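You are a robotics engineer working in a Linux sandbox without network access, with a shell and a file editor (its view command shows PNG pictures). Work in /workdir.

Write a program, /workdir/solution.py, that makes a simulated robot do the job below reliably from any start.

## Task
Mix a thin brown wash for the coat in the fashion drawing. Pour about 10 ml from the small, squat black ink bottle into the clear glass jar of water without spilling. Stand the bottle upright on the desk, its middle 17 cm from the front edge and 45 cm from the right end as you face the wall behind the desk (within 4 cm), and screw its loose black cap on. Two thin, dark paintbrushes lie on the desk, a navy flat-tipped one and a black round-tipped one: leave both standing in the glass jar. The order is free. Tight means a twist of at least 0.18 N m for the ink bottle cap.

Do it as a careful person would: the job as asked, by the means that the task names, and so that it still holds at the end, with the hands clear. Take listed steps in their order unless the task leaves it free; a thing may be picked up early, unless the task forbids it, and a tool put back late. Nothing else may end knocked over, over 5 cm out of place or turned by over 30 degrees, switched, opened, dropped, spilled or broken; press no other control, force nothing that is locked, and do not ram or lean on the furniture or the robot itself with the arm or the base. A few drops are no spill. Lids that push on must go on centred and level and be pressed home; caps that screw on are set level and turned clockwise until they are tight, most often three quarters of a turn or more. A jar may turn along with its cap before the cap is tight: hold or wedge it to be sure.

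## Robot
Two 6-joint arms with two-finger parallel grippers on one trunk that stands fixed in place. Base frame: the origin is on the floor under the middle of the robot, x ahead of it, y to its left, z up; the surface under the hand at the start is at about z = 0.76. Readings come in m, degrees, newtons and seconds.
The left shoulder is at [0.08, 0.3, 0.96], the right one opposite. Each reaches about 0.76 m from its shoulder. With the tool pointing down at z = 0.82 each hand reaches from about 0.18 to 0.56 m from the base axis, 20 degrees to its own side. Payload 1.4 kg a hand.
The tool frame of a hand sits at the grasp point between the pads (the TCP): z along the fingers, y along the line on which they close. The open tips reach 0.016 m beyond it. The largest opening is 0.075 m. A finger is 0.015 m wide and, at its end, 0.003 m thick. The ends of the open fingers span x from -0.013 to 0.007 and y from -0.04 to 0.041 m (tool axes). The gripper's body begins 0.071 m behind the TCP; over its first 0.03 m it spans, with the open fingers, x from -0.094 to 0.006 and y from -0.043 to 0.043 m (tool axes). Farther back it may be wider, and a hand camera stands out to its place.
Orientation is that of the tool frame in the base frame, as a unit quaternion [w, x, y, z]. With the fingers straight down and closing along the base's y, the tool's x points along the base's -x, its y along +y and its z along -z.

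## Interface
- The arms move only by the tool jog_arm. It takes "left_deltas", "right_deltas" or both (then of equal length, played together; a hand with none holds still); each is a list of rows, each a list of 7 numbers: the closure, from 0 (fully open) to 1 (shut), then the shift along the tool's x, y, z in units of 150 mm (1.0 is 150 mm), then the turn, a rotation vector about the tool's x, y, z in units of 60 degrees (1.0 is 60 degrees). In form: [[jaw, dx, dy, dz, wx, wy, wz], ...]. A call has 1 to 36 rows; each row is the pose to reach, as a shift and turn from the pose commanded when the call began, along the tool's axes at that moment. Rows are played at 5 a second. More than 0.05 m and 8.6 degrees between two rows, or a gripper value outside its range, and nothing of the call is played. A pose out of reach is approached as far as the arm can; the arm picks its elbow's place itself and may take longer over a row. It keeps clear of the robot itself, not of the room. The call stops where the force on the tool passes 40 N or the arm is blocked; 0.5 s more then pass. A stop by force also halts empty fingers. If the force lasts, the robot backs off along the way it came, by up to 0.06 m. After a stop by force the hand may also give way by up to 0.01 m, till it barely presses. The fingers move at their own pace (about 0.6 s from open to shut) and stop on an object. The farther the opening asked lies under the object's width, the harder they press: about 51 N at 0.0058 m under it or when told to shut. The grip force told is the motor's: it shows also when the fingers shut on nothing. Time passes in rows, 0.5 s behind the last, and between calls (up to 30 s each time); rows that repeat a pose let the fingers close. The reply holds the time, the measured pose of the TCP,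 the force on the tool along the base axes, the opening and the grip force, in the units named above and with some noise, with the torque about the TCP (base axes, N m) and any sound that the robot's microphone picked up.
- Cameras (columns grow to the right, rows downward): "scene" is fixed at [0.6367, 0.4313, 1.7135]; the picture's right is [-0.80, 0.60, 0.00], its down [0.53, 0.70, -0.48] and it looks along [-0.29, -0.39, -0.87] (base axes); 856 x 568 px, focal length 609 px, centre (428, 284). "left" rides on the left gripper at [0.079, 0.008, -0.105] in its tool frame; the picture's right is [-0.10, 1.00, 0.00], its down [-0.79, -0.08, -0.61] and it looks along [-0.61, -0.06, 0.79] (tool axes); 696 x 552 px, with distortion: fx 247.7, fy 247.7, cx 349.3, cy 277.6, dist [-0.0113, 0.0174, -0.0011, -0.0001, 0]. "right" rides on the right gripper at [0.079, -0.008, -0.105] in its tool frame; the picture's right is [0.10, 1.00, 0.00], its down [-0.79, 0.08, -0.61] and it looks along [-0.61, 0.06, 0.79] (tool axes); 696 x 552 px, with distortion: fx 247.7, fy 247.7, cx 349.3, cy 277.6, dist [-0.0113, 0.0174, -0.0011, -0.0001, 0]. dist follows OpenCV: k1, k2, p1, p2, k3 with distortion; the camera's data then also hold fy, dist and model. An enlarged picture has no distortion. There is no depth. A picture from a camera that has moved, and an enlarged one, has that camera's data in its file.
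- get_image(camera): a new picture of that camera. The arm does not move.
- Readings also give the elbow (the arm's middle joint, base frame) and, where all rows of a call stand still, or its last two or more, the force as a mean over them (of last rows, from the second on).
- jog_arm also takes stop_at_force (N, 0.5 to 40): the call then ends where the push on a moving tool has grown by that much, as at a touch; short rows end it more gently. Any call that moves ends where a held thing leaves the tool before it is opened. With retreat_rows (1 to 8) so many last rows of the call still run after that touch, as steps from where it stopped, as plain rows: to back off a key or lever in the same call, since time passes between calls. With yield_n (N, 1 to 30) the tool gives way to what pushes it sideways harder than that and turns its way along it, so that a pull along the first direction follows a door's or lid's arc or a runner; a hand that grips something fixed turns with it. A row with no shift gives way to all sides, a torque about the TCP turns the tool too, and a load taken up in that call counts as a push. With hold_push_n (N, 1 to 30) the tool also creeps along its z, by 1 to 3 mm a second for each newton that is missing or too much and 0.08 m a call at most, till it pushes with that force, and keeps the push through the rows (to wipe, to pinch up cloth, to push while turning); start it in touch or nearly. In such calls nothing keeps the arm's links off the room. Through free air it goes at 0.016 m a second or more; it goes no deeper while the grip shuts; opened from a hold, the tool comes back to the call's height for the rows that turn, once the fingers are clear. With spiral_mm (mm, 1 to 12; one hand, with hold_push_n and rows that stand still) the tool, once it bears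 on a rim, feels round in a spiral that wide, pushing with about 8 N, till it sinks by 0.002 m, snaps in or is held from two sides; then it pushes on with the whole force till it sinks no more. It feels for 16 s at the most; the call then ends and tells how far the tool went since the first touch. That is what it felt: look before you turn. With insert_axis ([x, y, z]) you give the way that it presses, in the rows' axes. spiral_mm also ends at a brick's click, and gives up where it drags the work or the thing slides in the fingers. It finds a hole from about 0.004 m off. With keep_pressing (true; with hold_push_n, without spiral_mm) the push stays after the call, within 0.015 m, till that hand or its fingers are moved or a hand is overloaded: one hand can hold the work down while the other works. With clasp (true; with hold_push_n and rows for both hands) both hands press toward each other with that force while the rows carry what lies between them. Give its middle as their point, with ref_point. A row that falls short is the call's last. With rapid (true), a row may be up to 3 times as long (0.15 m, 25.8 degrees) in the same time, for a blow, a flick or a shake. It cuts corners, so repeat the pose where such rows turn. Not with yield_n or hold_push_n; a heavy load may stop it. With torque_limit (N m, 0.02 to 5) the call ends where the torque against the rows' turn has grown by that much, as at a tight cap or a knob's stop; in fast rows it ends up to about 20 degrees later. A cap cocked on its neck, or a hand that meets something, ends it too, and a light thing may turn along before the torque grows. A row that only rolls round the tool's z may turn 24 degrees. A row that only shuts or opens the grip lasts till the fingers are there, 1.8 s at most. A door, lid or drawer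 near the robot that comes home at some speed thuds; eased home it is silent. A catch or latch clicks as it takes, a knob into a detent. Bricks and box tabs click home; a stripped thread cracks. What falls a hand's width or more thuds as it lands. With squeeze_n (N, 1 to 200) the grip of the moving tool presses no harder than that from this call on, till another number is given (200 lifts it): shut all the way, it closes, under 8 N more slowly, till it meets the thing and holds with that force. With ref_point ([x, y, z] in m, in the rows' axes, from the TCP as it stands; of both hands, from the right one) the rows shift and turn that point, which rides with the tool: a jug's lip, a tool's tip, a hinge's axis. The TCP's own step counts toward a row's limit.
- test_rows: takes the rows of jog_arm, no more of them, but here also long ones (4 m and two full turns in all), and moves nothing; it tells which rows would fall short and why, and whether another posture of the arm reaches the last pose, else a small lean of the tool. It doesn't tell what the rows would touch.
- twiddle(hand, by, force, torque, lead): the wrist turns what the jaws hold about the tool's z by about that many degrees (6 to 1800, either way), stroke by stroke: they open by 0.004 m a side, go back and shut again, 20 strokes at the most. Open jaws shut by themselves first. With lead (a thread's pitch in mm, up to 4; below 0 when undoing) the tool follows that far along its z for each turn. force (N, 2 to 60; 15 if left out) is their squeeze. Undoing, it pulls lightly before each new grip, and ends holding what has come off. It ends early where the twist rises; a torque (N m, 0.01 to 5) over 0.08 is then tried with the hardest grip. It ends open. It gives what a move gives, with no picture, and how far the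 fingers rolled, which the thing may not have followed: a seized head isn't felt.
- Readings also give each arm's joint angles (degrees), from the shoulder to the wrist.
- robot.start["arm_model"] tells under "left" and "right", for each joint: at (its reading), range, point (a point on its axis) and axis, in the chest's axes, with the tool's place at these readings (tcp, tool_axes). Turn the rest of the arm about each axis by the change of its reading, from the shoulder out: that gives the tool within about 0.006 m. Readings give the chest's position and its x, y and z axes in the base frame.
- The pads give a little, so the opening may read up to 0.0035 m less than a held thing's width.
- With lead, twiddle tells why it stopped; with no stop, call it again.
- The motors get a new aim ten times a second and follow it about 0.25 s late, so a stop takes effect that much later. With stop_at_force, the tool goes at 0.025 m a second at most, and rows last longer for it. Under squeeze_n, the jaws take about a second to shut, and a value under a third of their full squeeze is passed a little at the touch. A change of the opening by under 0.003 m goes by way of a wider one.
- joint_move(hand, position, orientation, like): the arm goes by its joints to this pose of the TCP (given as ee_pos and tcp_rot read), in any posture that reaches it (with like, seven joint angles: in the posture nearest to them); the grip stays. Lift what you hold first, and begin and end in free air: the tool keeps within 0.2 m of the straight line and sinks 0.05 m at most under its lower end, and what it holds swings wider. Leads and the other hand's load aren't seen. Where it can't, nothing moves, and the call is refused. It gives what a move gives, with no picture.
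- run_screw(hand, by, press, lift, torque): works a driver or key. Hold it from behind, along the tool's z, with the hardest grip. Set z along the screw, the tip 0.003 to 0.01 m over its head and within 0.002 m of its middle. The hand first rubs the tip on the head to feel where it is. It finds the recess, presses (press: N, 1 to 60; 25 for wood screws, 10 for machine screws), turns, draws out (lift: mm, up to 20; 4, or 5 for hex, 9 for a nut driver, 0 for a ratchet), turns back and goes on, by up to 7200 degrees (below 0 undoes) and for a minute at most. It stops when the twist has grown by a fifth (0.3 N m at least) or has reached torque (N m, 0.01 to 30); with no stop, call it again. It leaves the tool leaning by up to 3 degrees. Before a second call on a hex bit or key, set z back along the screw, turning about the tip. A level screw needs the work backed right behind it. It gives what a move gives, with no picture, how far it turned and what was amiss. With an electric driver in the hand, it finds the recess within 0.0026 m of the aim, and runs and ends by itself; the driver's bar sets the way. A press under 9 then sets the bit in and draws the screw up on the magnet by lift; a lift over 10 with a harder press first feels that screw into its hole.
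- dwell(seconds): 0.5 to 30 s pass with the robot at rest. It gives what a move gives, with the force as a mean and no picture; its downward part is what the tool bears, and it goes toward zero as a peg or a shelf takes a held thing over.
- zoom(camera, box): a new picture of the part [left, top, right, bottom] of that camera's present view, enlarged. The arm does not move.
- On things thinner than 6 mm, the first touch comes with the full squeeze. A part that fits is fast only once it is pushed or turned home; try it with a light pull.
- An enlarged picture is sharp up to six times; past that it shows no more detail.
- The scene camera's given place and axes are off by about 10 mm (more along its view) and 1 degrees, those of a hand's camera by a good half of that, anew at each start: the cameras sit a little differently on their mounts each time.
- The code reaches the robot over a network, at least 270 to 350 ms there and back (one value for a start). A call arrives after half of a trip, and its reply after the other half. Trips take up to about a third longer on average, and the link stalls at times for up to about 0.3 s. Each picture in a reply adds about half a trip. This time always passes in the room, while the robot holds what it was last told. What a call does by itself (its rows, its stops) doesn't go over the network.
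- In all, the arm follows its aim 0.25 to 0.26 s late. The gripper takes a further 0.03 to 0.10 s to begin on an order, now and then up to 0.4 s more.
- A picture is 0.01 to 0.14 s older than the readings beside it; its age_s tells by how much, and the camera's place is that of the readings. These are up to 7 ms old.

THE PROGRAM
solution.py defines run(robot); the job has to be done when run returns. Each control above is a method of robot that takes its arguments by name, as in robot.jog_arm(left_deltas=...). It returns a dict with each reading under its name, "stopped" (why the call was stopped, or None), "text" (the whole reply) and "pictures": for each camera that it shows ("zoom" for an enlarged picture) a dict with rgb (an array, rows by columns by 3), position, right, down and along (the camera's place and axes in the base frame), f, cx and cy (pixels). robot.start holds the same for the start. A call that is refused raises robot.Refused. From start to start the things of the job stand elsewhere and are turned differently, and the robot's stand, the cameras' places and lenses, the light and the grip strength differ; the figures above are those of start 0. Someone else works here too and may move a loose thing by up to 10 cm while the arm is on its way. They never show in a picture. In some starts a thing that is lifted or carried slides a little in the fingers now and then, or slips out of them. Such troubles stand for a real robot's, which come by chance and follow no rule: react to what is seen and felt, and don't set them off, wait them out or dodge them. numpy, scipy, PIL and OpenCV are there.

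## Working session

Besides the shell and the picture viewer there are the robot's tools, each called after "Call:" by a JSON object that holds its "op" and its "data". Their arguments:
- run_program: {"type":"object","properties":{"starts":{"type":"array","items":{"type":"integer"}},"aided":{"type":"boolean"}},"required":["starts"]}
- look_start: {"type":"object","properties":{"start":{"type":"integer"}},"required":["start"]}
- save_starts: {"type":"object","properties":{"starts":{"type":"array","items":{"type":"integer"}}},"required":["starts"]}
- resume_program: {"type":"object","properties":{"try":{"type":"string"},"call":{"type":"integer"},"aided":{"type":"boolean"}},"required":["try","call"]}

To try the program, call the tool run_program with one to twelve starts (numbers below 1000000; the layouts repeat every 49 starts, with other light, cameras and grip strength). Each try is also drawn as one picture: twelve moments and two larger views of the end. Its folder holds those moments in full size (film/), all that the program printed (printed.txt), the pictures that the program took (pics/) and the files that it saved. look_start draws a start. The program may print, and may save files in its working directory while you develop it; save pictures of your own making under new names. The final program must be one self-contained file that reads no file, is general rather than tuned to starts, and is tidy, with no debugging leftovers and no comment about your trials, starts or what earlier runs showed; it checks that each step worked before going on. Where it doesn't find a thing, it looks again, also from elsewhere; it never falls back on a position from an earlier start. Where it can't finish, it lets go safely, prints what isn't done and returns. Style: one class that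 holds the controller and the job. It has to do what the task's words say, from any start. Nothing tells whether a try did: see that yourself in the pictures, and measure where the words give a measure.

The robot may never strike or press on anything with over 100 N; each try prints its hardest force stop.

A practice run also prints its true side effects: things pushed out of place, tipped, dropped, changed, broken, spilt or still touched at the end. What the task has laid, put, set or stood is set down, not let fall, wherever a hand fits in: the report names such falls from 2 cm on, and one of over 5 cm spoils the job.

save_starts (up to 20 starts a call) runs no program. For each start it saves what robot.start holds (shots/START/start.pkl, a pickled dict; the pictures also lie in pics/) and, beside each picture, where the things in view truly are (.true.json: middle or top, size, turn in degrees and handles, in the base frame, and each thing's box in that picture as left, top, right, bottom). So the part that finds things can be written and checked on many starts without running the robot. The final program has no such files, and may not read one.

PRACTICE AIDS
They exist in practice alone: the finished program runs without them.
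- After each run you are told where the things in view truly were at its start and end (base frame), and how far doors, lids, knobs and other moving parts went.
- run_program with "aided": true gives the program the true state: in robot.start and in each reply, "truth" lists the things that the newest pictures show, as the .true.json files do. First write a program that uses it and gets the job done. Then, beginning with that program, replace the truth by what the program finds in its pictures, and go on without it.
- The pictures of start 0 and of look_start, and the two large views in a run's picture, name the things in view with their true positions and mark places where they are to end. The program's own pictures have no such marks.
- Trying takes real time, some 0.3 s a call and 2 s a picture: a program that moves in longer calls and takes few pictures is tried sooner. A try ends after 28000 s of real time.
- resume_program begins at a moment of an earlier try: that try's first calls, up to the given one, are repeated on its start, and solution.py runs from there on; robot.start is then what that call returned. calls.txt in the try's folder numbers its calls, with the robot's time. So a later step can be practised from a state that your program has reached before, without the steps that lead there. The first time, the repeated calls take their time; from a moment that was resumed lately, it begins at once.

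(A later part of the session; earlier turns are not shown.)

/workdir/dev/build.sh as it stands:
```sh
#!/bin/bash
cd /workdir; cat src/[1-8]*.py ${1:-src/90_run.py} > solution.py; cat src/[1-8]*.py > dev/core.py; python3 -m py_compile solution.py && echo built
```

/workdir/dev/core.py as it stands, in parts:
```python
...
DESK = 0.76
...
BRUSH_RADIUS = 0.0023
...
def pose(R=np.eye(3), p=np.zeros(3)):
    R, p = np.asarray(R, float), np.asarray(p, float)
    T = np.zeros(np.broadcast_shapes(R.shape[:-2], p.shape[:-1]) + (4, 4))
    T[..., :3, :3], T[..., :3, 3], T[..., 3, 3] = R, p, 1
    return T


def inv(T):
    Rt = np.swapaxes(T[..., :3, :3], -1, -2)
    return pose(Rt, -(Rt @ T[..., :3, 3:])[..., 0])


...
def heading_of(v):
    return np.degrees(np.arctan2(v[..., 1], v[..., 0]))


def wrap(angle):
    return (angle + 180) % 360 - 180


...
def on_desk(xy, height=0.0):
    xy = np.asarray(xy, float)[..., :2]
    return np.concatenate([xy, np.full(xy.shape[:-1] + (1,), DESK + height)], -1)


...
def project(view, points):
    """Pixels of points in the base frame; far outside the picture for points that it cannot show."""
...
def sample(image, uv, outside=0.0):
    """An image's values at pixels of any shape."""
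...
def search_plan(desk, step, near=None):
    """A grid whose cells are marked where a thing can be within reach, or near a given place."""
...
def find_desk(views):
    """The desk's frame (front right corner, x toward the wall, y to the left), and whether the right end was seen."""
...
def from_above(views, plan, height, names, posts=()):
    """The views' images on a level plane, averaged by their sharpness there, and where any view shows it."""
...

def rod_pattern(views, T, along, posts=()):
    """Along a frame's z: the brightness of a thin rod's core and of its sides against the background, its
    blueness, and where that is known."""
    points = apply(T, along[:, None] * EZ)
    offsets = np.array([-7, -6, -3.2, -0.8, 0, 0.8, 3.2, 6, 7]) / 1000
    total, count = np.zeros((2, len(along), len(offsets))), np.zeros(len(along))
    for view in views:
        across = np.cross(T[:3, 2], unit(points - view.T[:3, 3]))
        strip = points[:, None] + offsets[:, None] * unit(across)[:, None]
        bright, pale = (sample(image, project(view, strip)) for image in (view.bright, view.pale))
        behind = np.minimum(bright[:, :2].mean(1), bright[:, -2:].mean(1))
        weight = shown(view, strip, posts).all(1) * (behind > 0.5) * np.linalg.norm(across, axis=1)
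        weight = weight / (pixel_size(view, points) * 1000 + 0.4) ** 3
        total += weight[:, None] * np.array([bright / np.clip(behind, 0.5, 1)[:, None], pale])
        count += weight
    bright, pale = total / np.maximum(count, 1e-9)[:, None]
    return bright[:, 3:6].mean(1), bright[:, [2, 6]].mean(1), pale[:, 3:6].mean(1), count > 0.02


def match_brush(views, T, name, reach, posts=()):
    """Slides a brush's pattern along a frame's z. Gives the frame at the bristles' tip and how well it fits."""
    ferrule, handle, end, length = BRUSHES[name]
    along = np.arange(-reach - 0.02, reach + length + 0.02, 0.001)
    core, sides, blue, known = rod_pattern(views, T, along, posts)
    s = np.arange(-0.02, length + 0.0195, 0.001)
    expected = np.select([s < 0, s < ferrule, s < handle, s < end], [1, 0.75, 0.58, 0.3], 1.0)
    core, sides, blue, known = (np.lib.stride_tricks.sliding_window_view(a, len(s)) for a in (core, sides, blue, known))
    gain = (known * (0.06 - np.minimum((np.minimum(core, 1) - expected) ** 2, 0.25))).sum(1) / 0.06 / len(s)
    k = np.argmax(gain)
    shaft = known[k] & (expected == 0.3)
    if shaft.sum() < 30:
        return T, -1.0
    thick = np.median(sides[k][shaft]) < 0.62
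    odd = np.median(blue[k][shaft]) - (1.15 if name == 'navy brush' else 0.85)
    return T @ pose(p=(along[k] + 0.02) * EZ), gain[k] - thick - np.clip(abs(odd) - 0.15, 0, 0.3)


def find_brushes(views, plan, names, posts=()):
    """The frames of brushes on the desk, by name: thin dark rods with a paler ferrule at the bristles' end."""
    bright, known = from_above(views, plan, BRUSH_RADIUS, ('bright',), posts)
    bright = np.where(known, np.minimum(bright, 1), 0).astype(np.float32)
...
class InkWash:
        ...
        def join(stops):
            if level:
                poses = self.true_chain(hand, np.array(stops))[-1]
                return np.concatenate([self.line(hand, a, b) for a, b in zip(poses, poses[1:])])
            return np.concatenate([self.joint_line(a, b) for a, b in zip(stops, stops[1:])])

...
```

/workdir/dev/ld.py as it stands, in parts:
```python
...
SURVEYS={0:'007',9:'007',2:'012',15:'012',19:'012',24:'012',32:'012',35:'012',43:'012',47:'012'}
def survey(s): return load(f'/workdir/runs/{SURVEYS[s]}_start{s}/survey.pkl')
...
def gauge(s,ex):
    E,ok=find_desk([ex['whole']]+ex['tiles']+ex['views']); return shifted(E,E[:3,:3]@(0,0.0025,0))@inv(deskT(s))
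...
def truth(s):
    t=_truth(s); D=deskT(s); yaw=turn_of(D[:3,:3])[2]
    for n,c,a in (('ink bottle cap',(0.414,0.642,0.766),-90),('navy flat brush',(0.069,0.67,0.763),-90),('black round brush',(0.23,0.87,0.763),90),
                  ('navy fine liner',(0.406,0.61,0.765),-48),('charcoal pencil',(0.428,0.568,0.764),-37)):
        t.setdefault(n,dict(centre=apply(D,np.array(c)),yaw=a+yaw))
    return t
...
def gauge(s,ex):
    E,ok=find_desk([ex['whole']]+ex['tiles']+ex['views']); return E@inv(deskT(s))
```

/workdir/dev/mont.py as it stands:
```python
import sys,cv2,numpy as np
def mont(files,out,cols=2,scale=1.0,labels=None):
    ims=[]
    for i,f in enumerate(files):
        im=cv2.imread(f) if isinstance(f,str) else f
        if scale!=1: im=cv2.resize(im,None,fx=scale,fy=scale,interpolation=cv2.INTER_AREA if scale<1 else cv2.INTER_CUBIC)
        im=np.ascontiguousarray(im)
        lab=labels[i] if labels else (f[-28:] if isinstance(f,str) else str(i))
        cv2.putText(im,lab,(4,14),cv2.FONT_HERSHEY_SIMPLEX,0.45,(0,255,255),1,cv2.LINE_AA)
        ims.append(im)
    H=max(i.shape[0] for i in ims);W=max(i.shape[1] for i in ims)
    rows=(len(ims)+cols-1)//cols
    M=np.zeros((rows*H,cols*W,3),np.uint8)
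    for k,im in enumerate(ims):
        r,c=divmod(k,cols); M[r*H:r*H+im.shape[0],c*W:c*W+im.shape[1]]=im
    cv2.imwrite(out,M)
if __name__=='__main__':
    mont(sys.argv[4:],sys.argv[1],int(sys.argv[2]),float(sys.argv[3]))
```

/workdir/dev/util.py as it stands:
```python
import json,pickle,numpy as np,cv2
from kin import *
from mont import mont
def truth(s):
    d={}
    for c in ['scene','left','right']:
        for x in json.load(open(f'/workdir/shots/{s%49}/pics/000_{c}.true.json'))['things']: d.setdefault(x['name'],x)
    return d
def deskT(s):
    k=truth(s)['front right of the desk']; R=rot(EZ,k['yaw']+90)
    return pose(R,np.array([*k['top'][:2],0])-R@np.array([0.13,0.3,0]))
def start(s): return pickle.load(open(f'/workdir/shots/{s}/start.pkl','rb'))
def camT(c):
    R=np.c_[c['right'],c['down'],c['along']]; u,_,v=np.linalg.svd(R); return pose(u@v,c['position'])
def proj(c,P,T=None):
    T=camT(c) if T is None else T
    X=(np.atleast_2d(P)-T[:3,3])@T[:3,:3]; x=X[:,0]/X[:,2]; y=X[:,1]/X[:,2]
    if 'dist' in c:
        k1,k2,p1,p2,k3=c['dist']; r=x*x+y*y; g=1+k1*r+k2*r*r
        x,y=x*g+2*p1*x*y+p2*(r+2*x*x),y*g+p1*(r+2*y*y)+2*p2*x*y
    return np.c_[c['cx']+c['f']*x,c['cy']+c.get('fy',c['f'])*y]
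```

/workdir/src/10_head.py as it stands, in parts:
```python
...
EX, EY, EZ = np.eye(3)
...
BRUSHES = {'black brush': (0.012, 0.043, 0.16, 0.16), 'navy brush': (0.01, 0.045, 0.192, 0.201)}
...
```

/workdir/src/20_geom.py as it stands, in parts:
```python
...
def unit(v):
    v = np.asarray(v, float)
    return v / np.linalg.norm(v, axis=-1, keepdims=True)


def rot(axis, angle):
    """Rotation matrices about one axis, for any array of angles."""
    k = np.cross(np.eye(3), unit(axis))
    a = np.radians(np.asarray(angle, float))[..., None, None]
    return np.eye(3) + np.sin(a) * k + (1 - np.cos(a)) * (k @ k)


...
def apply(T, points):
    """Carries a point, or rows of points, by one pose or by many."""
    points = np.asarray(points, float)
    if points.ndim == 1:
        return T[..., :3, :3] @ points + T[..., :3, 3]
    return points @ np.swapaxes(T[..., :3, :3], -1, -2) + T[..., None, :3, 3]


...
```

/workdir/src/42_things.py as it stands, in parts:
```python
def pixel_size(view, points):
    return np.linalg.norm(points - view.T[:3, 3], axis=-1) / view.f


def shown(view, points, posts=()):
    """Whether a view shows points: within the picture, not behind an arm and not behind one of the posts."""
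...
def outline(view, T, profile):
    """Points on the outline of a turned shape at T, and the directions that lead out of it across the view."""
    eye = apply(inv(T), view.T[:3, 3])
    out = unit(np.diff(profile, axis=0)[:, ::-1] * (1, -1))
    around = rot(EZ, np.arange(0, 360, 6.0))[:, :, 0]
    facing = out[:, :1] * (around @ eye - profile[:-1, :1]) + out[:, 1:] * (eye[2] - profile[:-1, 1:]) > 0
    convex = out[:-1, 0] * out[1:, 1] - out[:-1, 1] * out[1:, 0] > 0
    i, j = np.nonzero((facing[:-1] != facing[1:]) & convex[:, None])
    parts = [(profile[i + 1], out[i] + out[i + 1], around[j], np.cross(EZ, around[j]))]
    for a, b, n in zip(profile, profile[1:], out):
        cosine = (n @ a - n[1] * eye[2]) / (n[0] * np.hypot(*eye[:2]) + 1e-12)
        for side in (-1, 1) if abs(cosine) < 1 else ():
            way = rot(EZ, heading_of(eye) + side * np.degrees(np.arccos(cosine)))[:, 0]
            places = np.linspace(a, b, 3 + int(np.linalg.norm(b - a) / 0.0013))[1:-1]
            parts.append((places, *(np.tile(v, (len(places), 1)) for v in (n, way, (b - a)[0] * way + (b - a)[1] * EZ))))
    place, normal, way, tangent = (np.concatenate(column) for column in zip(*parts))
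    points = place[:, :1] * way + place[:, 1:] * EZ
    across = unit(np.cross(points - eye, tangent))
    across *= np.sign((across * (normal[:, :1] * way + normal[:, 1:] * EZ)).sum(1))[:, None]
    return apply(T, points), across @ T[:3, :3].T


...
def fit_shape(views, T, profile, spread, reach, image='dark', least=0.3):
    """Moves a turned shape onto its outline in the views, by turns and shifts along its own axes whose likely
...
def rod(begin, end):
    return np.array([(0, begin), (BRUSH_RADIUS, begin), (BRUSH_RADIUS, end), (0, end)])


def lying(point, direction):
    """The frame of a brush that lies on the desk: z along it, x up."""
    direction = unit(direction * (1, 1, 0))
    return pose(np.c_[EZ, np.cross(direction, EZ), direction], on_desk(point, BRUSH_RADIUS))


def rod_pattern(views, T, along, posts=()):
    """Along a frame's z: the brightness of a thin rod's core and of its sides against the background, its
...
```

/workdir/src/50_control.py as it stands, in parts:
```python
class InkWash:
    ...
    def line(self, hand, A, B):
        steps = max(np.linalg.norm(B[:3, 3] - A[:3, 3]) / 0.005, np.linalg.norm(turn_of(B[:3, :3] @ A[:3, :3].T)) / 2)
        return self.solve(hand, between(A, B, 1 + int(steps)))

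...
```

Call:
{"op": "resume_program", "data": {"try": "013_start15", "call": 109, "aided": true}}

```text
start 15: the program ran to its end; ended at 334 s after 54 calls; force stops 0; side effects: none; picture: runs/015_start15/film.png
truly, at the start (base frame, m): ink bottle middle [0.451, -0.356, 0.784], turned 164.0 degrees; jar of clean water middle [0.476, 0.05, 0.814], turned 75.0 degrees; front right of the desk top [0.38, -0.3, 0.76], turned -90.0 degrees; navy flat brush middle [0.319, 0.07, 0.763], turned -90.0 degrees; black round brush middle [0.48, 0.27, 0.763], turned 90.0 degrees; green sketching pencil middle [0.555, -0.264, 0.764], turned 7.0 degrees; blunt red pencil middle [0.587, -0.275, 0.764], turned 6.0 degrees; eraser middle [0.55, -0.45, 0.766], turned -70.0 degrees; coat study middle [0.695, 0.238, 0.76], its own corners [[0.548, 0.345, 0.76], [0.545, 0.135, 0.76], [0.842, 0.131, 0.76], [0.845, 0.341, 0.76]], 100% lying open; hair dryer middle [0.735, -0.371, 0.787], turned -91.0 degrees; green paint palette middle [0.705, 0.452, 0.762], turned -91.0 degrees; hair dryer's key middle [0.749, -0.416, 0.804], slid to -0.0 (shut 0.0, open 0.002); ink bottle cap middle [0.664, 0.042, 0.766], turned -90.0 degrees; cap of the olive green tube middle [0.563, 0.639, 0.775], turned -101.0 degrees; long yellow brush middle [0.656, -0.006, 0.765], turned 132.0 degrees; charcoal pencil middle [0.678, -0.032, 0.764], turned -37.0 degrees
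truly, at the end (base frame, m): ink bottle middle [0.453, -0.354, 0.784], turned -119.0 degrees; jar of clean water middle [0.476, 0.05, 0.814], turned 75.0 degrees; front right of the desk top [0.38, -0.3, 0.76], turned -90.0 degrees; navy flat brush middle [0.319, 0.07, 0.763], turned -90.0 degrees; black round brush middle [0.48, 0.27, 0.763], turned 90.0 degrees; ink bottle cap middle [0.453, -0.354, 0.804], turned 153.0 degrees; eraser middle [0.55, -0.45, 0.766], turned -70.0 degrees; green sketching pencil middle [0.555, -0.264, 0.764], turned 7.0 degrees; blunt red pencil middle [0.587, -0.275, 0.764], turned 6.0 degrees; hair dryer middle [0.735, -0.371, 0.787], turned -91.0 degrees; hair dryer's key middle [0.749, -0.416, 0.804], slid to -0.0 (shut 0.0, open 0.002); cap of the olive green tube middle [0.563, 0.639, 0.775], turned -101.0 degrees; charcoal pencil middle [0.678, -0.032, 0.764], turned -37.0 degrees; hair dryer cord middle [0.804, -0.533, 0.767]; long yellow brush middle [0.656, -0.006, 0.765], turned 132.0 degrees; white pastel pencil middle [0.705, -0.036, 0.764], turned -30.0 degrees
truly, parts that move: hair dryer's key slides from 0 (shut) to 2 (open) mm: -0 at the start, -0 to -0 on the way, -0 at the end
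0.8, 0.6] M [-0.05, -0.07, -0.04]  [([0.454, -0.352, 0.784], 82.0, 0), ([0.454, -0.352, 0.804], 0.0, 0)] []
DUMP stroke1 after call 148 t 299.0
back p [ 451.7 -353.7  816.4] yaw -74.8 tilt 0.4 lead [-0.09 -1.02  0.4  -0.35  0.26 -0.09] F [0.8, -0.1, -0.6] M [0.01, -0.02, -0.07]  [([0.454, -0.352, 0.784], 82.0, 0), ([0.454, -0.352, 0.804], 0.0, 0)] []
0.0254
press p [ 448.4 -352.2  813.2] yaw -74.9 tilt 1.2 lead [-0.08 -1.01 -0.3  -0.16  0.95 -0.09] F [0.4, -1.2, 20.6] M [0.04, -0.06, 0.03]  [([0.454, -0.352, 0.784], 82.0, 0), ([0.454, -0.352, 0.804], 0.0, 0)] []
turn p [ 451.3 -350.7  812.6] yaw -103.8 tilt 0.5 lead [-0.2   0.38 -0.25  0.76  1.32  1.35] F [-3.7, -0.9, 23.7] M [0.16, -0.14, 0.22]  [([0.455, -0.351, 0.784], 59.0, 0), ([0.455, -0.351, 0.804], -28.0, 0)] []
turn p [ 453.1 -350.7  812.3] yaw -133.9 tilt 0.3 lead [-0.39  0.37 -0.31  0.84  1.    1.21] F [-2.7, 0.5, 23.7] M [0.16, 0.12, 0.21]  [([0.455, -0.35, 0.784], 30.0, 0), ([0.455, -0.35, 0.804], -57.0, 0)] []
turn p [ 454.4 -353.3  812.2] yaw -164.2 tilt 0.3 lead [-0.17  0.07  0.17  0.41  0.62  1.18] F [-2.2, 0.6, 24.1] M [0.01, 0.07, 0.16]  [([0.456, -0.351, 0.784], 0.0, 0), ([0.456, -0.351, 0.804], -88.0, 0)] []
turn p [ 453.7 -356.5  812.1] yaw 166.0 tilt 0.5 lead [-0.11  0.17  0.51  0.41  0.08  1.42] F [0.9, 0.5, 24.7] M [0.02, 0.08, 0.16]  [([0.455, -0.353, 0.784], -30.0, 0), ([0.455, -0.353, 0.804], -117.0, 0)] []
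turn p [ 451.3 -360.   812.2] yaw 136.0 tilt 0.3 lead [ 0.12 -0.35  0.38 -0.12 -0.3   1.6 ] F [2.3, -0.6, 23.2] M [0.07, 0.22, 0.16]  [([0.454, -0.355, 0.784], -60.0, 0), ([0.453, -0.355, 0.804], -147.0, 0)] []
turn p [ 448.1 -361.5  811.6] yaw 105.8 tilt 0.4 lead [ 0.02 -0.36  0.24 -0.17 -0.55  1.3 ] F [3.4, -1.8, 22.9] M [0.04, 0.17, 0.25]  [([0.453, -0.355, 0.784], -89.0, 0), ([0.453, -0.355, 0.804], -177.0, 0)] []
turn p [ 445.2 -360.   811.1] yaw 76.0 tilt 0.5 lead [-0.01 -0.31 -0.05 -0.01 -0.16  1.5 ] F [1.7, -0.1, 23.5] M [0.08, -0.02, 0.2]  [([0.453, -0.354, 0.784], -119.0, 0), ([0.453, -0.354, 0.804], 154.0, 0)] []
dwell p [ 445.3 -360.   811.1] yaw 75.7 tilt 0.5 lead [-0.01 -0.3  -0.07 -0.03 -0.16  1.2 ] F [1.35, -0.25, 22.72] M [0.02, -0.02, 0.1]  [([0.453, -0.354, 0.784], -119.0, 0), ([0.453, -0.354, 0.804], 153.0, 0)] []
p0 p [ 449.  -359.8  815.6] yaw 75.9 tilt 1.1 lead [ 0.06  0.29  0.59 -0.1   0.57  0.2 ] F [0.5, -0.3, 2.0] M [-0.01, -0.03, -0.04]  [([0.453, -0.354, 0.784], -119.0, 0), ([0.453, -0.354, 0.804], 153.0, 0)] []
DUMP stroke2 after call 163 t 333.6
```

```bash
cd /workdir && R=runs/015_start15; head -31 $R/printed.txt | cut -c1-250 | sed 's/  */ /g'; python3 dev/mont.py view/a.png 3 0.5 $R/s0.png $R/s1.png $R/s2.png
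```

```text
a0 sup 0.43 [-0.253 0.443 -0.529] [ 0. -0. -0.]
a1 sup 1.00 [ 0.788 -0. 2.899] [-0.101 0.177 -0. ]
over p [ 447.6 -359.3 833.7] yaw -74.9 tilt 0.1 lead [ 0.21 -0.6 0.05 -0.1 0.07 -0. ] F [2.2, 0.7, -1.0] M [0.05, -0.01, 0.0] [([0.451, -0.356, 0.784], 164.0, 0), ([0.451, -0.358, 0.821], 60.0, 0)] []
on p [ 447.9 -358. 822.6] yaw -74.8 tilt 0.2 lead [ 0.13 0.84 0.08 -0.02 0.15 0.35] F [0.0, -0.7, 1.8] M [0.02, 0.02, 0.0] [([0.451, -0.356, 0.784], 164.0, 0), ([0.451, -0.357, 0.81], 60.0, 0)] []
p6 p [ 446.2 -357.1 818.4] yaw -74.9 tilt 0.5 lead [ 0.22 0.38 -0.19 0.19 0.45 0.25] F [-1.3, 0.3, 6.4] M [0.01, -0.1, -0.04] [([0.45, -0.356, 0.784], 164.0, 0), ([0.45, -0.356, 0.807], 60.0, 0)] []
p14 p [ 445.4 -356.3 817.1] yaw -74.9 tilt 0.7 lead [ 0.05 0.21 -0.22 0.09 0.55 0.15] F [-3.5, -0.9, 14.2] M [0.07, -0.07, 0.0] [([0.45, -0.356, 0.784], 163.0, 0), ([0.45, -0.356, 0.807], 60.0, 0)] []
turn p [ 447.1 -354.6 817.1] yaw -104.1 tilt 0.1 lead [-0.09 0.29 -0.2 0.42 0.62 0.77] F [-5.7, -1.1, 14.1] M [0.18, 0.02, 0.12] [([0.45, -0.356, 0.784], 163.0, 0), ([0.45, -0.356, 0.807], 31.0, 0)] []
turn p [ 448.1 -356.1 816.7] yaw -134.9 tilt 0.3 lead [-0.06 0.28 -0.29 0.86 0.29 0.55] F [-2.7, -0.6, 13.0] M [0.05, 0.08, 0.05] [([0.45, -0.356, 0.784], 163.0, 0), ([0.45, -0.356, 0.807], 0.0, 1)] []
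turn p [ 448.9 -357.8 816.4] yaw -165.1 tilt 0.1 lead [-0.01 0.17 -0.12 0.65 0.11 0.41] F [-5.6, 0.7, 13.7] M [0.04, -0.01, 0.07] [([0.45, -0.356, 0.784], 162.0, 0), ([0.45, -0.356, 0.806], -30.0, 0)] []
turn p [ 449. -359.2 816.1] yaw 165.2 tilt 0.4 lead [-0.15 0.19 -0.08 0.61 -0.3 0.52] F [-0.2, -0.3, 14.3] M [0.07, 0.03, 0.04] [([0.45, -0.356, 0.784], 162.0, 0), ([0.45, -0.356, 0.806], -60.0, 0)] []
turn p [ 448.1 -361.3 816. ] yaw 135.3 tilt 0.3 lead [-0.08 -0.46 0.34 -0.04 -0.68 0.72] F [2.4, -0.1, 13.0] M [0.04, 0.05, 0.09] [([0.45, -0.356, 0.784], 162.0, 0), ([0.45, -0.356, 0.806], -90.0, 0)] []
turn p [ 446.9 -361.6 815.9] yaw 105.2 tilt 0.1 lead [-0.1 -0.41 0.26 0.06 -0.84 0.62] F [3.2, -0.8, 13.9] M [0.03, 0.03, 0.05] [([0.45, -0.356, 0.784], 162.0, 0), ([0.45, -0.356, 0.806], -120.0, 0)] []
turn p [ 445. -361.6 815.6] yaw 75.0 tilt 0.4 lead [ 0.08 -0.46 0.21 -0.3 -0.67 0.54] F [-0.3, -0.3, 12.9] M [0.03, -0.03, 0.08] [([0.45, -0.356, 0.784], 161.0, 0), ([0.45, -0.356, 0.805], -150.0, 0)] []
dwell p [ 445.2 -361.4 815.5] yaw 75.0 tilt 0.3 lead [ 0.06 -0.45 0.18 -0.22 -0.66 0.54] F [0.52, -0.41, 12.67] M [-0.03, 0.04, 0.04] [([0.45, -0.356, 0.784], 161.0, 0), ([0.45, -0.356, 0.805], -150.0, 0)] []
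p0 p [ 446.5 -360.9 817.7] yaw 75.0 tilt 0.5 lead [-0.06 0.18 0.22 -0.12 0.29 0. ] F [-0.3, -0.4, 0.3] M [0.01, -0.06, -0.04] [([0.45, -0.356, 0.784], 161.0, 0), ([0.45, -0.356, 0.805], -150.0, 0)] []
DUMP stroke0 after call 133 t 264.4
back p [ 447. -358.1 817.5] yaw -75.0 tilt 0.4 lead [-0. -0.67 -0.4 -0.19 0.08 -0.31] F [1.7, 0.0, -1.6] M [-0.02, 0.05, -0.05] [([0.45, -0.356, 0.784], 161.0, 0), ([0.45, -0.356, 0.805], -150.0, 0)] []
0.0254
press p [ 447.4 -356.9 816.6] yaw -74.7 tilt 0.8 lead [-0.11 -0.82 -0.31 -0.22 0.47 -0.01] F [4.2, -0.5, 10.2] M [-0.02, 0.13, 0.04] [([0.451, -0.355, 0.784], 161.0, 0), ([0.451, -0.355, 0.805], -150.0, 1)] []
turn p [ 448.1 -356.9 815.6] yaw -104.7 tilt 0.4 lead [ 0.11 0.22 -0.11 0.2 0.77 0.66] F [1.7, -0.7, 13.2] M [0.11, 0.12, 0.07] [([0.451, -0.355, 0.784], 161.0, 0), ([0.451, -0.355, 0.805], 180.0, 0)] []
turn p [ 448.1 -357.1 815.3] yaw -134.7 tilt 0.1 lead [-0.2 0.34 -0.38 0.42 0.65 0.64] F [-3.9, 0.5, 13.3] M [0.15, 0.02, 0.07] [([0.451, -0.355, 0.784], 161.0, 0), ([0.451, -0.355, 0.805], 150.0, 1)] []
turn p [ 448.5 -357.7 814.9] yaw -164.8 tilt 0.2 lead [-0.2 0.12 -0.1 0.41 0.69 0.57] F [-0.2, 0.4, 13.1] M [0.21, -0.02, 0.06] [([0.451, -0.355, 0.784], 160.0, 0), ([0.451, -0.355, 0.805], 120.0, 1)] []
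turn p [ 448.6 -358.8 814.6] yaw 165.0 tilt 0.2 lead [-0.18 -0.05 0.28 0.19 0.55 0.44] F [-1.8, 0.4, 12.7] M [0.13, -0.07, 0.05] [([0.451, -0.355, 0.784], 160.0, 0), ([0.451, -0.355, 0.804], 89.0, 1)] []
turn p [ 447.9 -357.5 814.6] yaw 135.7 tilt 0.3 lead [-0.36 -0.27 0.22 -0.02 0.76 0.87] F [-3.4, 1.4, 11.6] M [-0.01, -0.11, 0.13] [([0.451, -0.353, 0.784], 142.0, 0), ([0.451, -0.353, 0.804], 60.0, 0)] []
turn p [ 448.9 -356.7 814.6] yaw 105.7 tilt 0.5 lead [-0.37 -0.23 0.13 0.62 0.83 0.93] F [2.7, 0.8, 14.1] M [0.01, 0.05, 0.14] [([0.453, -0.352, 0.784], 112.0, 0), ([0.453, -0.352, 0.804], 30.0, 0)] []
turn p [ 449.7 -356.8 814.7] yaw 75.9 tilt 0.4 lead [-0.26 -0.42 0.49 0.15 0.6 1.22] F [3.4, 0.2, 13.8] M [0.01, 0.02, 0.15] [([0.454, -0.352, 0.784], 82.0, 0), ([0.454, -0.352, 0.804], 0.0, 0)] []
dwell p [ 449.7 -356.9 814.7] yaw 75.8 tilt 0.4 lead [-0.25 -0.42 0.47 0.13 0.59 1.12] F [2.6, -0.04, 13.89] M [-0.01, -0.01, 0.09] [([0.454, -0.352, 0.784], 82.0, 0), ([0.454, -0.352, 0.804], 0.0, 0)] []
p0 p [ 451. -355.8 817. ] yaw 75.9 tilt 0.6 lead [-0.07 0.19 0.18 -0.11 0.49 0.1 ] F [-2.0, 0.8, 0.6] M [-0.05, -0.07, -0.04] [([0.454, -0.352, 0.784], 82.0, 0), ([0.454, -0.352, 0.804], 0.0, 0)] []
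DUMP stroke1 after call 148 t 299.0
back p [ 451.7 -353.7 816.4] yaw -74.8 tilt 0.4 lead [-0.09 -1.02 0.4 -0.35 0.26 -0.09] F [0.8, -0.1, -0.6] M [0.01, -0.02, -0.07] [([0.454, -0.352, 0.784], 82.0, 0), ([0.454, -0.352, 0.804], 0.0, 0)] []
0.0254
```

```bash
cd /workdir && ls runs/011_start0 runs/011_start0/film | head -60; R=runs/011_start0; python3 dev/mont.py view/a.png 4 0.45 $R/s70.png $R/s84.png $R/s90.png $R/send2.png $R/l70.png $R/l84.png $R/l90.png $R/lend2.png
```

```text
runs/011_start0:
calls.txt
film
film.png
l70.png
l76.png
l78.png
l80.png
l82.png
l84.png
l86.png
l88.png
l90.png
l92.png
l92b.png
lend0.png
lend1.png
lend2.png
pics
poured.pkl
printed.txt
s70.png
s76.png
s78.png
s80.png
s82.png
s84.png
s86.png
s88.png
s90.png
s92.png
s92b.png
send0.png
send1.png
send2.png
solution.py

runs/011_start0/film:
00_157s.png
01_166s.png
02_177s.png
03_191s.png
04_201s.png
05_214s.png
06_230s.png
07_245s.png
08_275s.png
09_293s.png
10_317s.png
11_318s.png
```

View /workdir/view/a.png

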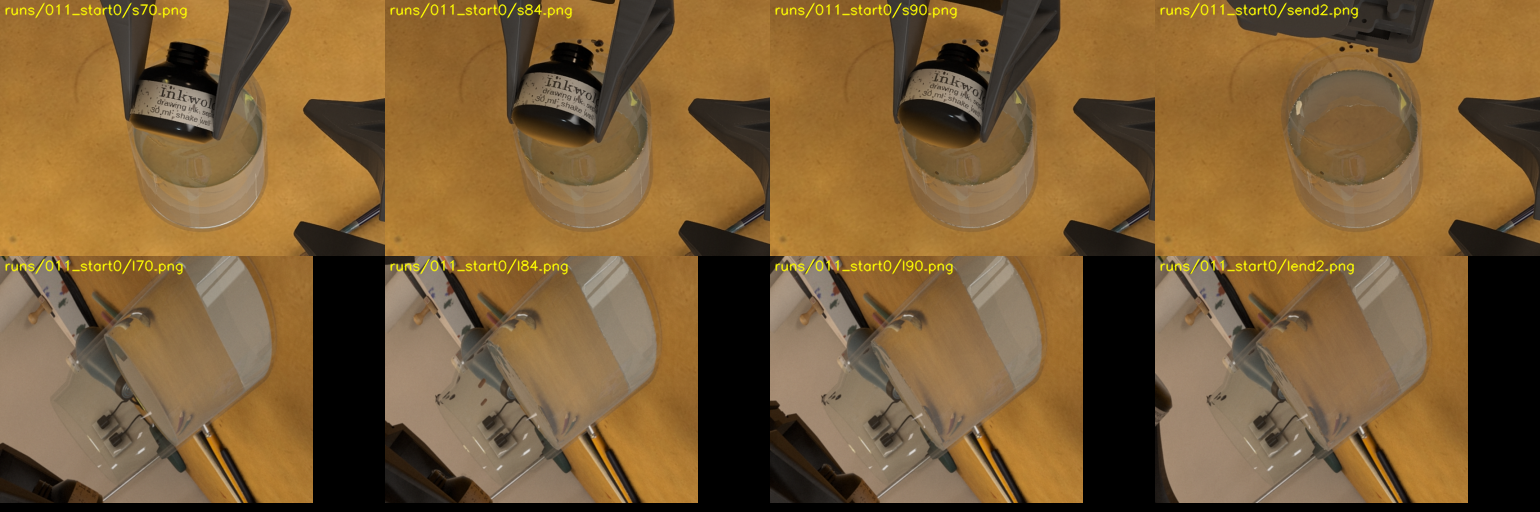

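```bash
cd /workdir && python3 - <<'E'
p='src/42_things.py'; s=open(p).read()
s=s.replace("""    return apply(T, points), across @ T[:3, :3].T
""","""    sight = (points + 0.001 * across)[:, None] + unit(points - eye)[:, None] * np.linspace(-0.05, 0.05, 41)[:, None]
    free = np.all(np.hypot(sight[..., 0], sight[..., 1]) >= np.interp(sight[..., 2], *profile[1:-1].T[::-1], 0, 0), 1)
    return apply(T, points[free]), across[free] @ T[:3, :3].T
""")
open(p,'w').write(s)
E
dev/build.sh dev/empty.py; cat > dev/t11.py <<'E'
from ld import *
rows=[]
def strip(views,T,n=240):
    al=np.arange(-0.02,0.22,0.001/3); off=np.arange(-0.01,0.01,0.001/3)
    P=apply(T,np.stack([0*al[None]+0*off[:,None],0*al[None]+off[:,None],al[None]+0*off[:,None]],-1).reshape(-1,3)).reshape(len(off),len(al),3)
    tot=np.zeros(P.shape); cnt=np.zeros(P.shape[:2])
    for v in views:
        w=shown(v,P)/(pixel_size(v,P)*1000+0.4)**4; tot+=w[...,None]*sample(v.rgb,project(v,P)); cnt+=w
    return (tot/np.maximum(cnt,1e-9)[...,None])[...,::-1].astype(np.uint8)
for s in (2,9,24,32):
    job,ex=survey(s); t=truth(s); G=gauge(s,ex)
    col=[]
    for n,m in (('navy flat brush','navy brush'),('black round brush','black brush')):
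        c=apply(G,np.array(t[n]['centre'])); a=rot(EZ,t[n]['yaw']-90)[:,0]@G[:3,:3].T
        T=lying(c-a*BRUSHES[m][3]/2,a); T,sup=fit_shape(ex['tiles']+ex['views'],T,rod(*BRUSHES[m][1:3]),(3,0,0,0,4,0),0.006,least=0.2)
        part=[]
        for views in (ex['tiles'],ex['views']):
            al=np.arange(-0.02,0.22,0.001); core,sides,blue,known=rod_pattern(views,T,al)
            im=np.full((110,720,3),255,np.uint8)
            for y in (0.5,1): cv2.line(im,(0,int(110-y*75)),(720,int(110-y*75)),(200,200,200))
            for y,cl in ((core,(0,0,0)),(sides,(0,160,0)),(blue,(255,0,0))):
                for k in np.nonzero(known)[0]: cv2.circle(im,(3*int(k),int(np.clip(110-y[k]*75,0,109))),1,cl,-1)
            part+= [strip(views,T)[10:50,:720],im]
        col.append(np.vstack(part))
    rows.append(np.hstack(col))
cv2.imwrite('view/a.png',np.vstack(rows))
E
dev/py dev/t11.py
```

```text
built
```

View /workdir/view/a.png

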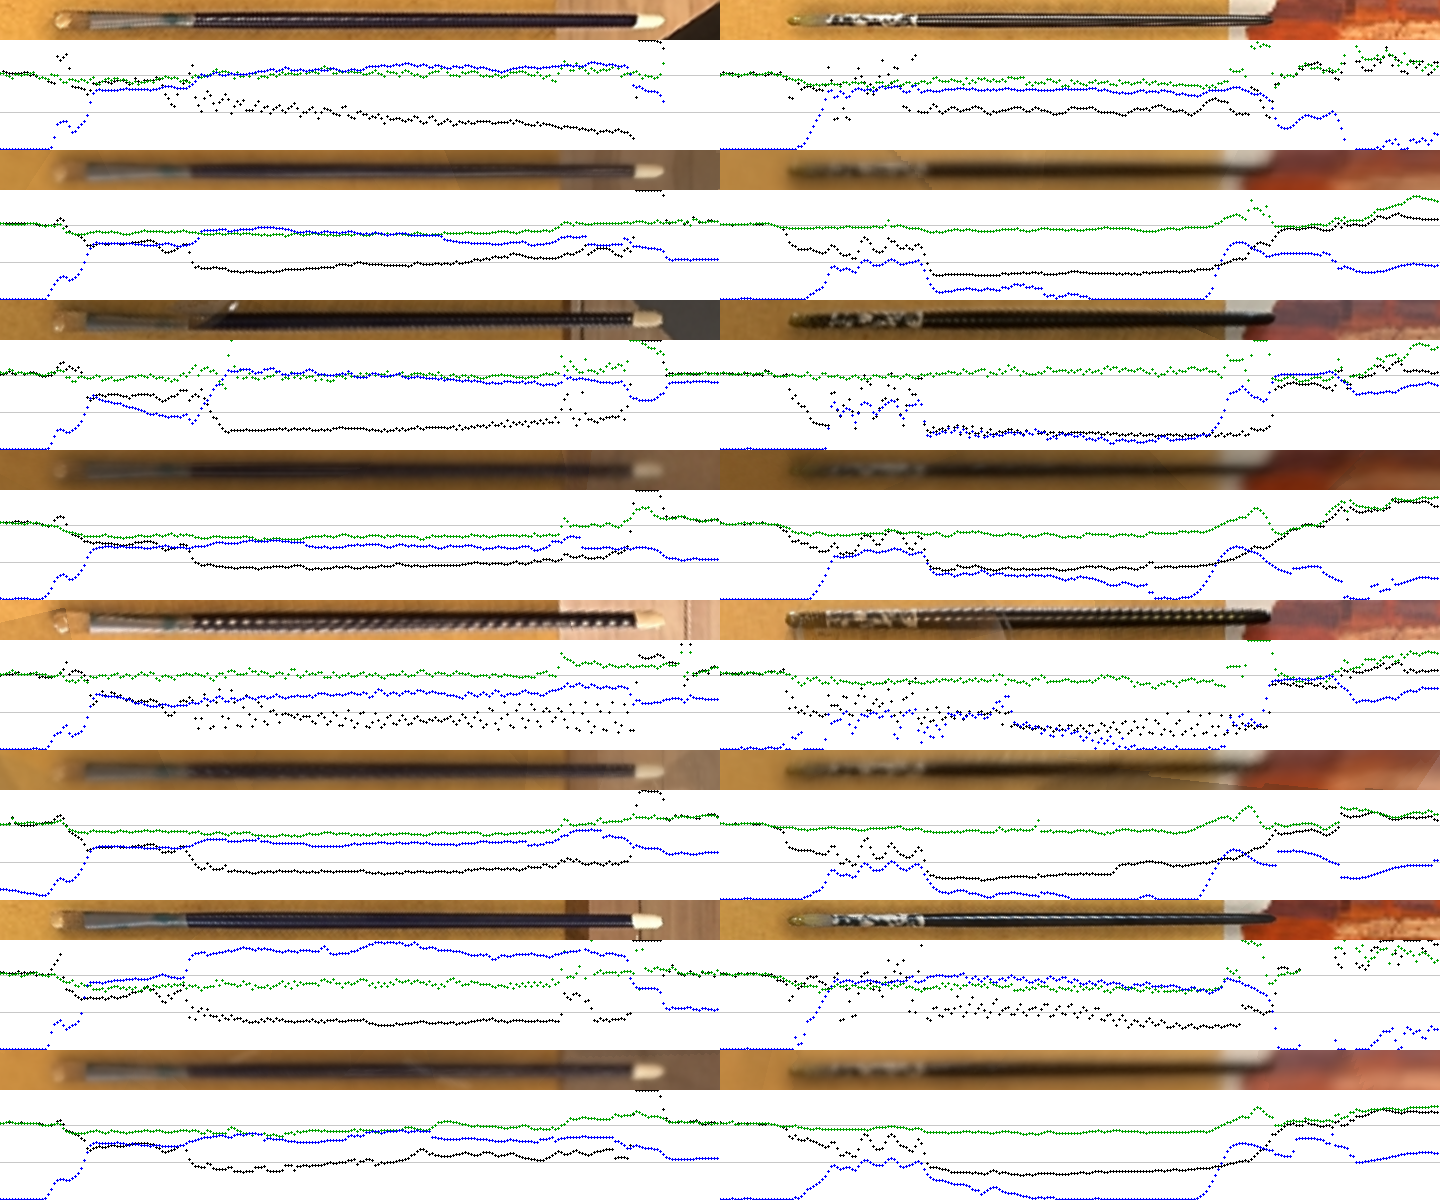

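```bash
cd /workdir && python3 - <<'E'
p='src/42_things.py'; s=open(p).read()
a=s.index("def rod_pattern("); 
new='''def rod_pattern(views, T, along, posts=()):
    """Along a frame's z: the brightness across a thin rod against its background, the paleness of its middle, and
    where these are known."""
    points = apply(T, along[:, None] * EZ)
    offsets = np.array([-7, -6, -3.4, -1.4, -0.7, 0, 0.7, 1.4, 3.4, 6, 7]) / 1000
    total, count = np.zeros((2, len(along), len(offsets))), np.zeros(len(along))
    for view in views:
        across = np.cross(T[:3, 2], unit(points - view.T[:3, 3]))
        strip = points[:, None] + offsets[:, None] * unit(across)[:, None]
        bright, pale = (sample(image, project(view, strip)) for image in (view.bright, view.pale))
        behind = np.minimum(bright[:, :2].mean(1), bright[:, -2:].mean(1))
        weight = shown(view, strip, posts).all(1) * (behind > 0.5) * np.linalg.norm(across, axis=1)
        weight = weight / (pixel_size(view, points) * 1000 + 0.4) ** 3
        total += weight[:, None] * np.array([bright / np.clip(behind, 0.5, 1)[:, None], pale])
        count += weight
    bright, pale = total / np.maximum(count, 1e-9)[:, None]
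    return bright[:, 2:-2], pale[:, 4:-4].mean(1), count > 0.02


def match_brush(views, T, name, reach, posts=()):
    """Slides a brush's pattern along a frame's z. Gives the frame at the bristles' tip and the length that fits."""
    ferrule, handle, end, length = BRUSHES[name]
    along = np.arange(-reach - 0.015, reach + length + 0.015, 0.001)
    across, pale, known = rod_pattern(views, T, along, posts)
    core = ndimage.uniform_filter1d(across[:, 2:-2].mean(1), 3)
    dark = np.clip((0.62 - across[:, 1:-1].min(1)) / 0.12, -1, 1)
    if (known & (dark > 0)).sum() < 50:
        return T, -1.0
    thin = np.clip((across[:, [0, -1]].mean(1) - 0.68) / 0.08, -1, 1)
    metal = np.minimum((core - np.percentile(core[known & (dark > 0)], 40) - 0.11) / 0.08, (pale - 0.2) / 0.1)
    signs = (np.minimum(-dark, 0), np.zeros(len(along)), np.clip(metal, -1, 1), np.minimum(dark, thin),
             np.clip((core - 1.05) / 0.15, -1, 1))
    s = np.arange(-0.015, length + 0.0145, 0.001)
    part = np.select([s < -0.002, s < ferrule, s < handle, s < end, s < length], range(5), 0)
    sums = np.array([np.correlate(sign * known, 1.0 * (part == k), 'valid') for k, sign in enumerate(signs)]) / 1000
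    gain = ndimage.uniform_filter1d((2, 0, 1.5, 1, 1.5) @ sums, 3)
    k = np.argmax(gain)
    return T @ pose(p=(along[k] + 0.015) * EZ), gain[k] if sums[2, k] > 0.004 else 0.0


def align_brush(views, T, name, reach):
    return fit_shape(views, T, rod(*BRUSHES[name][1:3]), (3, 0, 0, 0, 4, 0), reach, least=0.2)[0]


def find_brushes(views, plan, names, posts=()):
    """The frames of brushes on the desk, by name: thin dark rods with a paler ferrule at the bristles' end."""
    bright, known = from_above(views, plan, BRUSH_RADIUS, ('bright',), posts)
    bright = np.where(known, np.minimum(bright, 1), 0).astype(np.float32)
    beside = cv2.morphologyEx(bright, cv2.MORPH_CLOSE, cv2.getStructuringElement(cv2.MORPH_ELLIPSE, (11, 11)))
    thin = ((bright < 0.72 * beside) & (beside > 0.65) & known & plan.allowed).astype(np.uint8)
    segments = cv2.HoughLinesP(thin, 1, np.pi / 360, 35, minLineLength=45, maxLineGap=6)
    ends = [plan.points[s[1::2], s[0::2]] for s in ([] if segments is None else segments.reshape(-1, 4))]
    lines, fits = [], []
    for a, b in sorted(ends, key=lambda pair: -np.linalg.norm(pair[0] - pair[1])):
        if len(lines) > 24 or any(np.all(np.abs(apply(inv(T), [a, b])[:, 1:]) < (0.005, 0.16)) for T in lines):
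            continue
        half = np.linalg.norm(b - a) / 2
        T = fit_shape(views, lying((a + b) / 2, b - a), rod(-half, half), (4, 0, 0, 0, 4, 0), 0.004, least=0.2)[0]
        lines.append(T)
        for name in BRUSHES:
            for way in (T[:3, 2], -T[:3, 2]):
                fits.append((name, *match_brush(views, lying(T[:3, 3] - 0.1 * way, way), name, 0.1, posts), len(lines)))
    found, taken = {}, set()
    for name, T, gain, line in sorted(fits, key=lambda fit: -fit[2]):
        if gain > 0.075 and name not in found and line not in taken:
            found[name] = align_brush(views, T, name, 0.002)
            taken.add(line)
    return {name: T for name, T in found.items() if name in names}
'''
s=s[:a]+new
open(p,'w').write(s)
E
dev/build.sh dev/empty.py; cat > dev/t8.py <<'E'
from ld import *
import core,time
mb=core.match_brush
def match_brush(*a,**k):
    r=mb(*a,**k); LOG.append((r[1],a[2][0],r[0][:3,3])); return r
core.match_brush=match_brush
for s in SURVEYS:
    job,ex=survey(s); t=truth(s); E,ok=find_desk([ex['whole']]+ex['tiles']+ex['views']); G=E@inv(deskT(s))
    jar=on_desk(apply(G,np.array(t['jar of clean water']['centre'])))
    for tag,views in (('all',ex['tiles']+ex['views']),('til',ex['tiles'])):
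        t0=time.time(); LOG=[]; print(s,tag,end=' ')
        f=find_brushes(views,search_plan(E,0.001),list(BRUSHES),[(jar,0.043,DESK+0.066)])
        for n,m in (('navy flat brush','navy brush'),('black round brush','black brush')):
            c=apply(G,np.array(t[n]['centre'])); a=rot(EZ,t[n]['yaw']-90)[:,0]@G[:3,:3].T
            print(m[0],*((np.round((apply(f[m],np.array((0,0,BRUSHES[m][3]/2)))-c)*1000)[:2],'%.1f'%wrap(heading_of(f[m][:3,2])-heading_of(a))) if m in f else ('NONE',)),end=' ')
        print(' %.1fs'%(time.time()-t0), ' '.join('%s%.0f(%.2f,%.2f)'%(n,x*1000,*apply(inv(E),p)[:2]) for x,n,p in sorted(LOG,key=lambda r:-r[0])[:6] if x>0.02))
E
dev/py dev/t8.py
```

```text
built
0 all n [-1.  0.] -0.2 b [41.  0.] -179.7  8.8s n190(0.17,0.67) n183(-0.07,0.67) b141(0.35,0.87) b138(0.15,0.87) n137(0.36,0.87) b133(-0.07,0.67)
0 til n [10.  0.] -0.2 b [38.  0.] -178.6  2.6s n144(0.18,0.67) b140(0.35,0.87) b139(0.15,0.87) n137(0.35,0.87) n128(0.15,0.87) b122(0.16,0.67)
9 all n [ 4. -2.] -0.0 b [7. 0.] 0.2  8.7s n209(0.17,0.67) n183(-0.06,0.67) n162(0.36,0.87) b162(0.16,0.87) b152(0.36,0.87) n137(0.31,1.14)
9 til n [ 4. -2.] 0.0 b [7. 0.] 0.6  2.6s n185(0.17,0.67) n181(0.35,0.87) n181(-0.07,0.67) b159(0.16,0.86) b140(0.36,0.87) b135(-0.05,0.67)
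2 all n [-1.  0.] -0.1 b [4. 0.] 0.0  9.9s n210(0.17,0.67) n182(-0.07,0.67) n155(0.35,0.87) b153(0.15,0.87) b140(0.35,0.87) n137(0.15,0.87)
2 til n [-0.  0.] -0.1 b [4. 0.] 0.0  2.4s n208(0.17,0.67) b158(0.14,0.67) b149(0.15,0.87) n144(-0.07,0.67) n143(0.35,0.87) n140(0.15,0.87)
15 all n [-1. -2.] 0.1 b [37. -2.] -179.6  9.1s n206(0.17,0.67) n179(-0.07,0.67) n175(0.35,0.87) n146(0.55,0.04) b142(0.35,0.87) n141(0.57,0.08)
15 til n [-3. -2.] 0.1 b [36. -2.] -179.7  2.2s n170(0.17,0.67) b162(0.16,0.67) n160(0.35,0.87) b138(0.35,0.87) b125(0.15,0.87) n117(0.14,0.87)
19 all n [-0. -1.] 0.1 b [45. -2.] -179.5  9.1s n206(0.17,0.67) n182(0.55,0.04) n181(-0.07,0.67) n178(0.36,0.87) n154(0.59,0.94) b134(-0.07,0.67)
19 til n [-35.   0.] 179.8 b [278.  64.] 179.2  2.4s n164(-0.07,0.67) b159(-0.07,0.67) n155(0.59,0.94) b132(0.59,0.94) b118(0.13,0.67) n106(0.30,0.49)
24 all n [ 1. -2.] 0.0 b [ 4. -2.] -0.1  9.7s n203(0.17,0.67) n176(0.36,0.87) n162(-0.06,0.67) n149(0.54,0.94) n139(0.55,0.04) b137(0.15,0.87)
24 til n [ 0. -2.] -0.0 b [45. -0.] -179.0  2.9s n199(0.17,0.67) n178(0.36,0.87) n155(-0.07,0.67) n153(0.54,0.94) b135(0.36,0.87) b132(-0.06,0.67)
32 all n [-2. -5.] 0.1 b [ 25. -31.] -179.4  6.9s n204(0.17,0.66) n177(-0.06,0.67) n153(0.35,0.87) b141(0.35,0.87) b140(0.17,0.66) b137(0.16,0.86)
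32 til n [-3. -4.] -0.0 b [ 1. -7.] 0.5  1.2s n210(0.17,0.66) n180(-0.06,0.67) n135(0.15,0.86) b134(0.16,0.86) b134(0.17,0.66) b133(-0.06,0.67)
35 all n [-1.  0.] -0.1 b [39.  0.] -179.8  9.1s n210(0.17,0.67) n183(-0.07,0.67) n156(0.35,0.87) b145(0.35,0.87) n136(0.55,0.04) b133(0.17,0.67)
35 til n [10.  0.] -0.1 b [38.  0.] -179.8  2.5s n186(0.18,0.67) b163(0.15,0.67) n141(0.35,0.87) b135(0.35,0.87) b122(0.15,0.87) n112(0.15,0.87)
43 all n [ 2. -2.] 0.3 b [ 4. -1.] 0.5  8.7s n196(0.17,0.67) n193(0.36,0.87) b147(0.15,0.87) b140(0.35,0.87) b132(0.17,0.67) b116(-0.02,0.67)
43 til n [  1. 271.] 1.0 b NONE  2.6s n188(0.36,0.87) b142(0.15,0.87) b138(0.35,0.87) n123(0.17,0.67) b73(0.33,0.41) b51(0.38,0.50)
47 all n [-1. -0.] -0.0 b [ 2. -0.] 0.2  8.8s n208(0.17,0.67) n183(-0.07,0.67) b152(0.14,0.67) b148(0.15,0.87) b138(0.35,0.87) n135(0.35,0.87)
47 til n [ 8. -1.] -0.0 b [ 2. -0.] 0.2  2.8s n171(0.18,0.67) b160(0.16,0.67) b144(0.15,0.87) n133(0.36,0.87) n132(0.15,0.87) b131(0.35,0.87)
```

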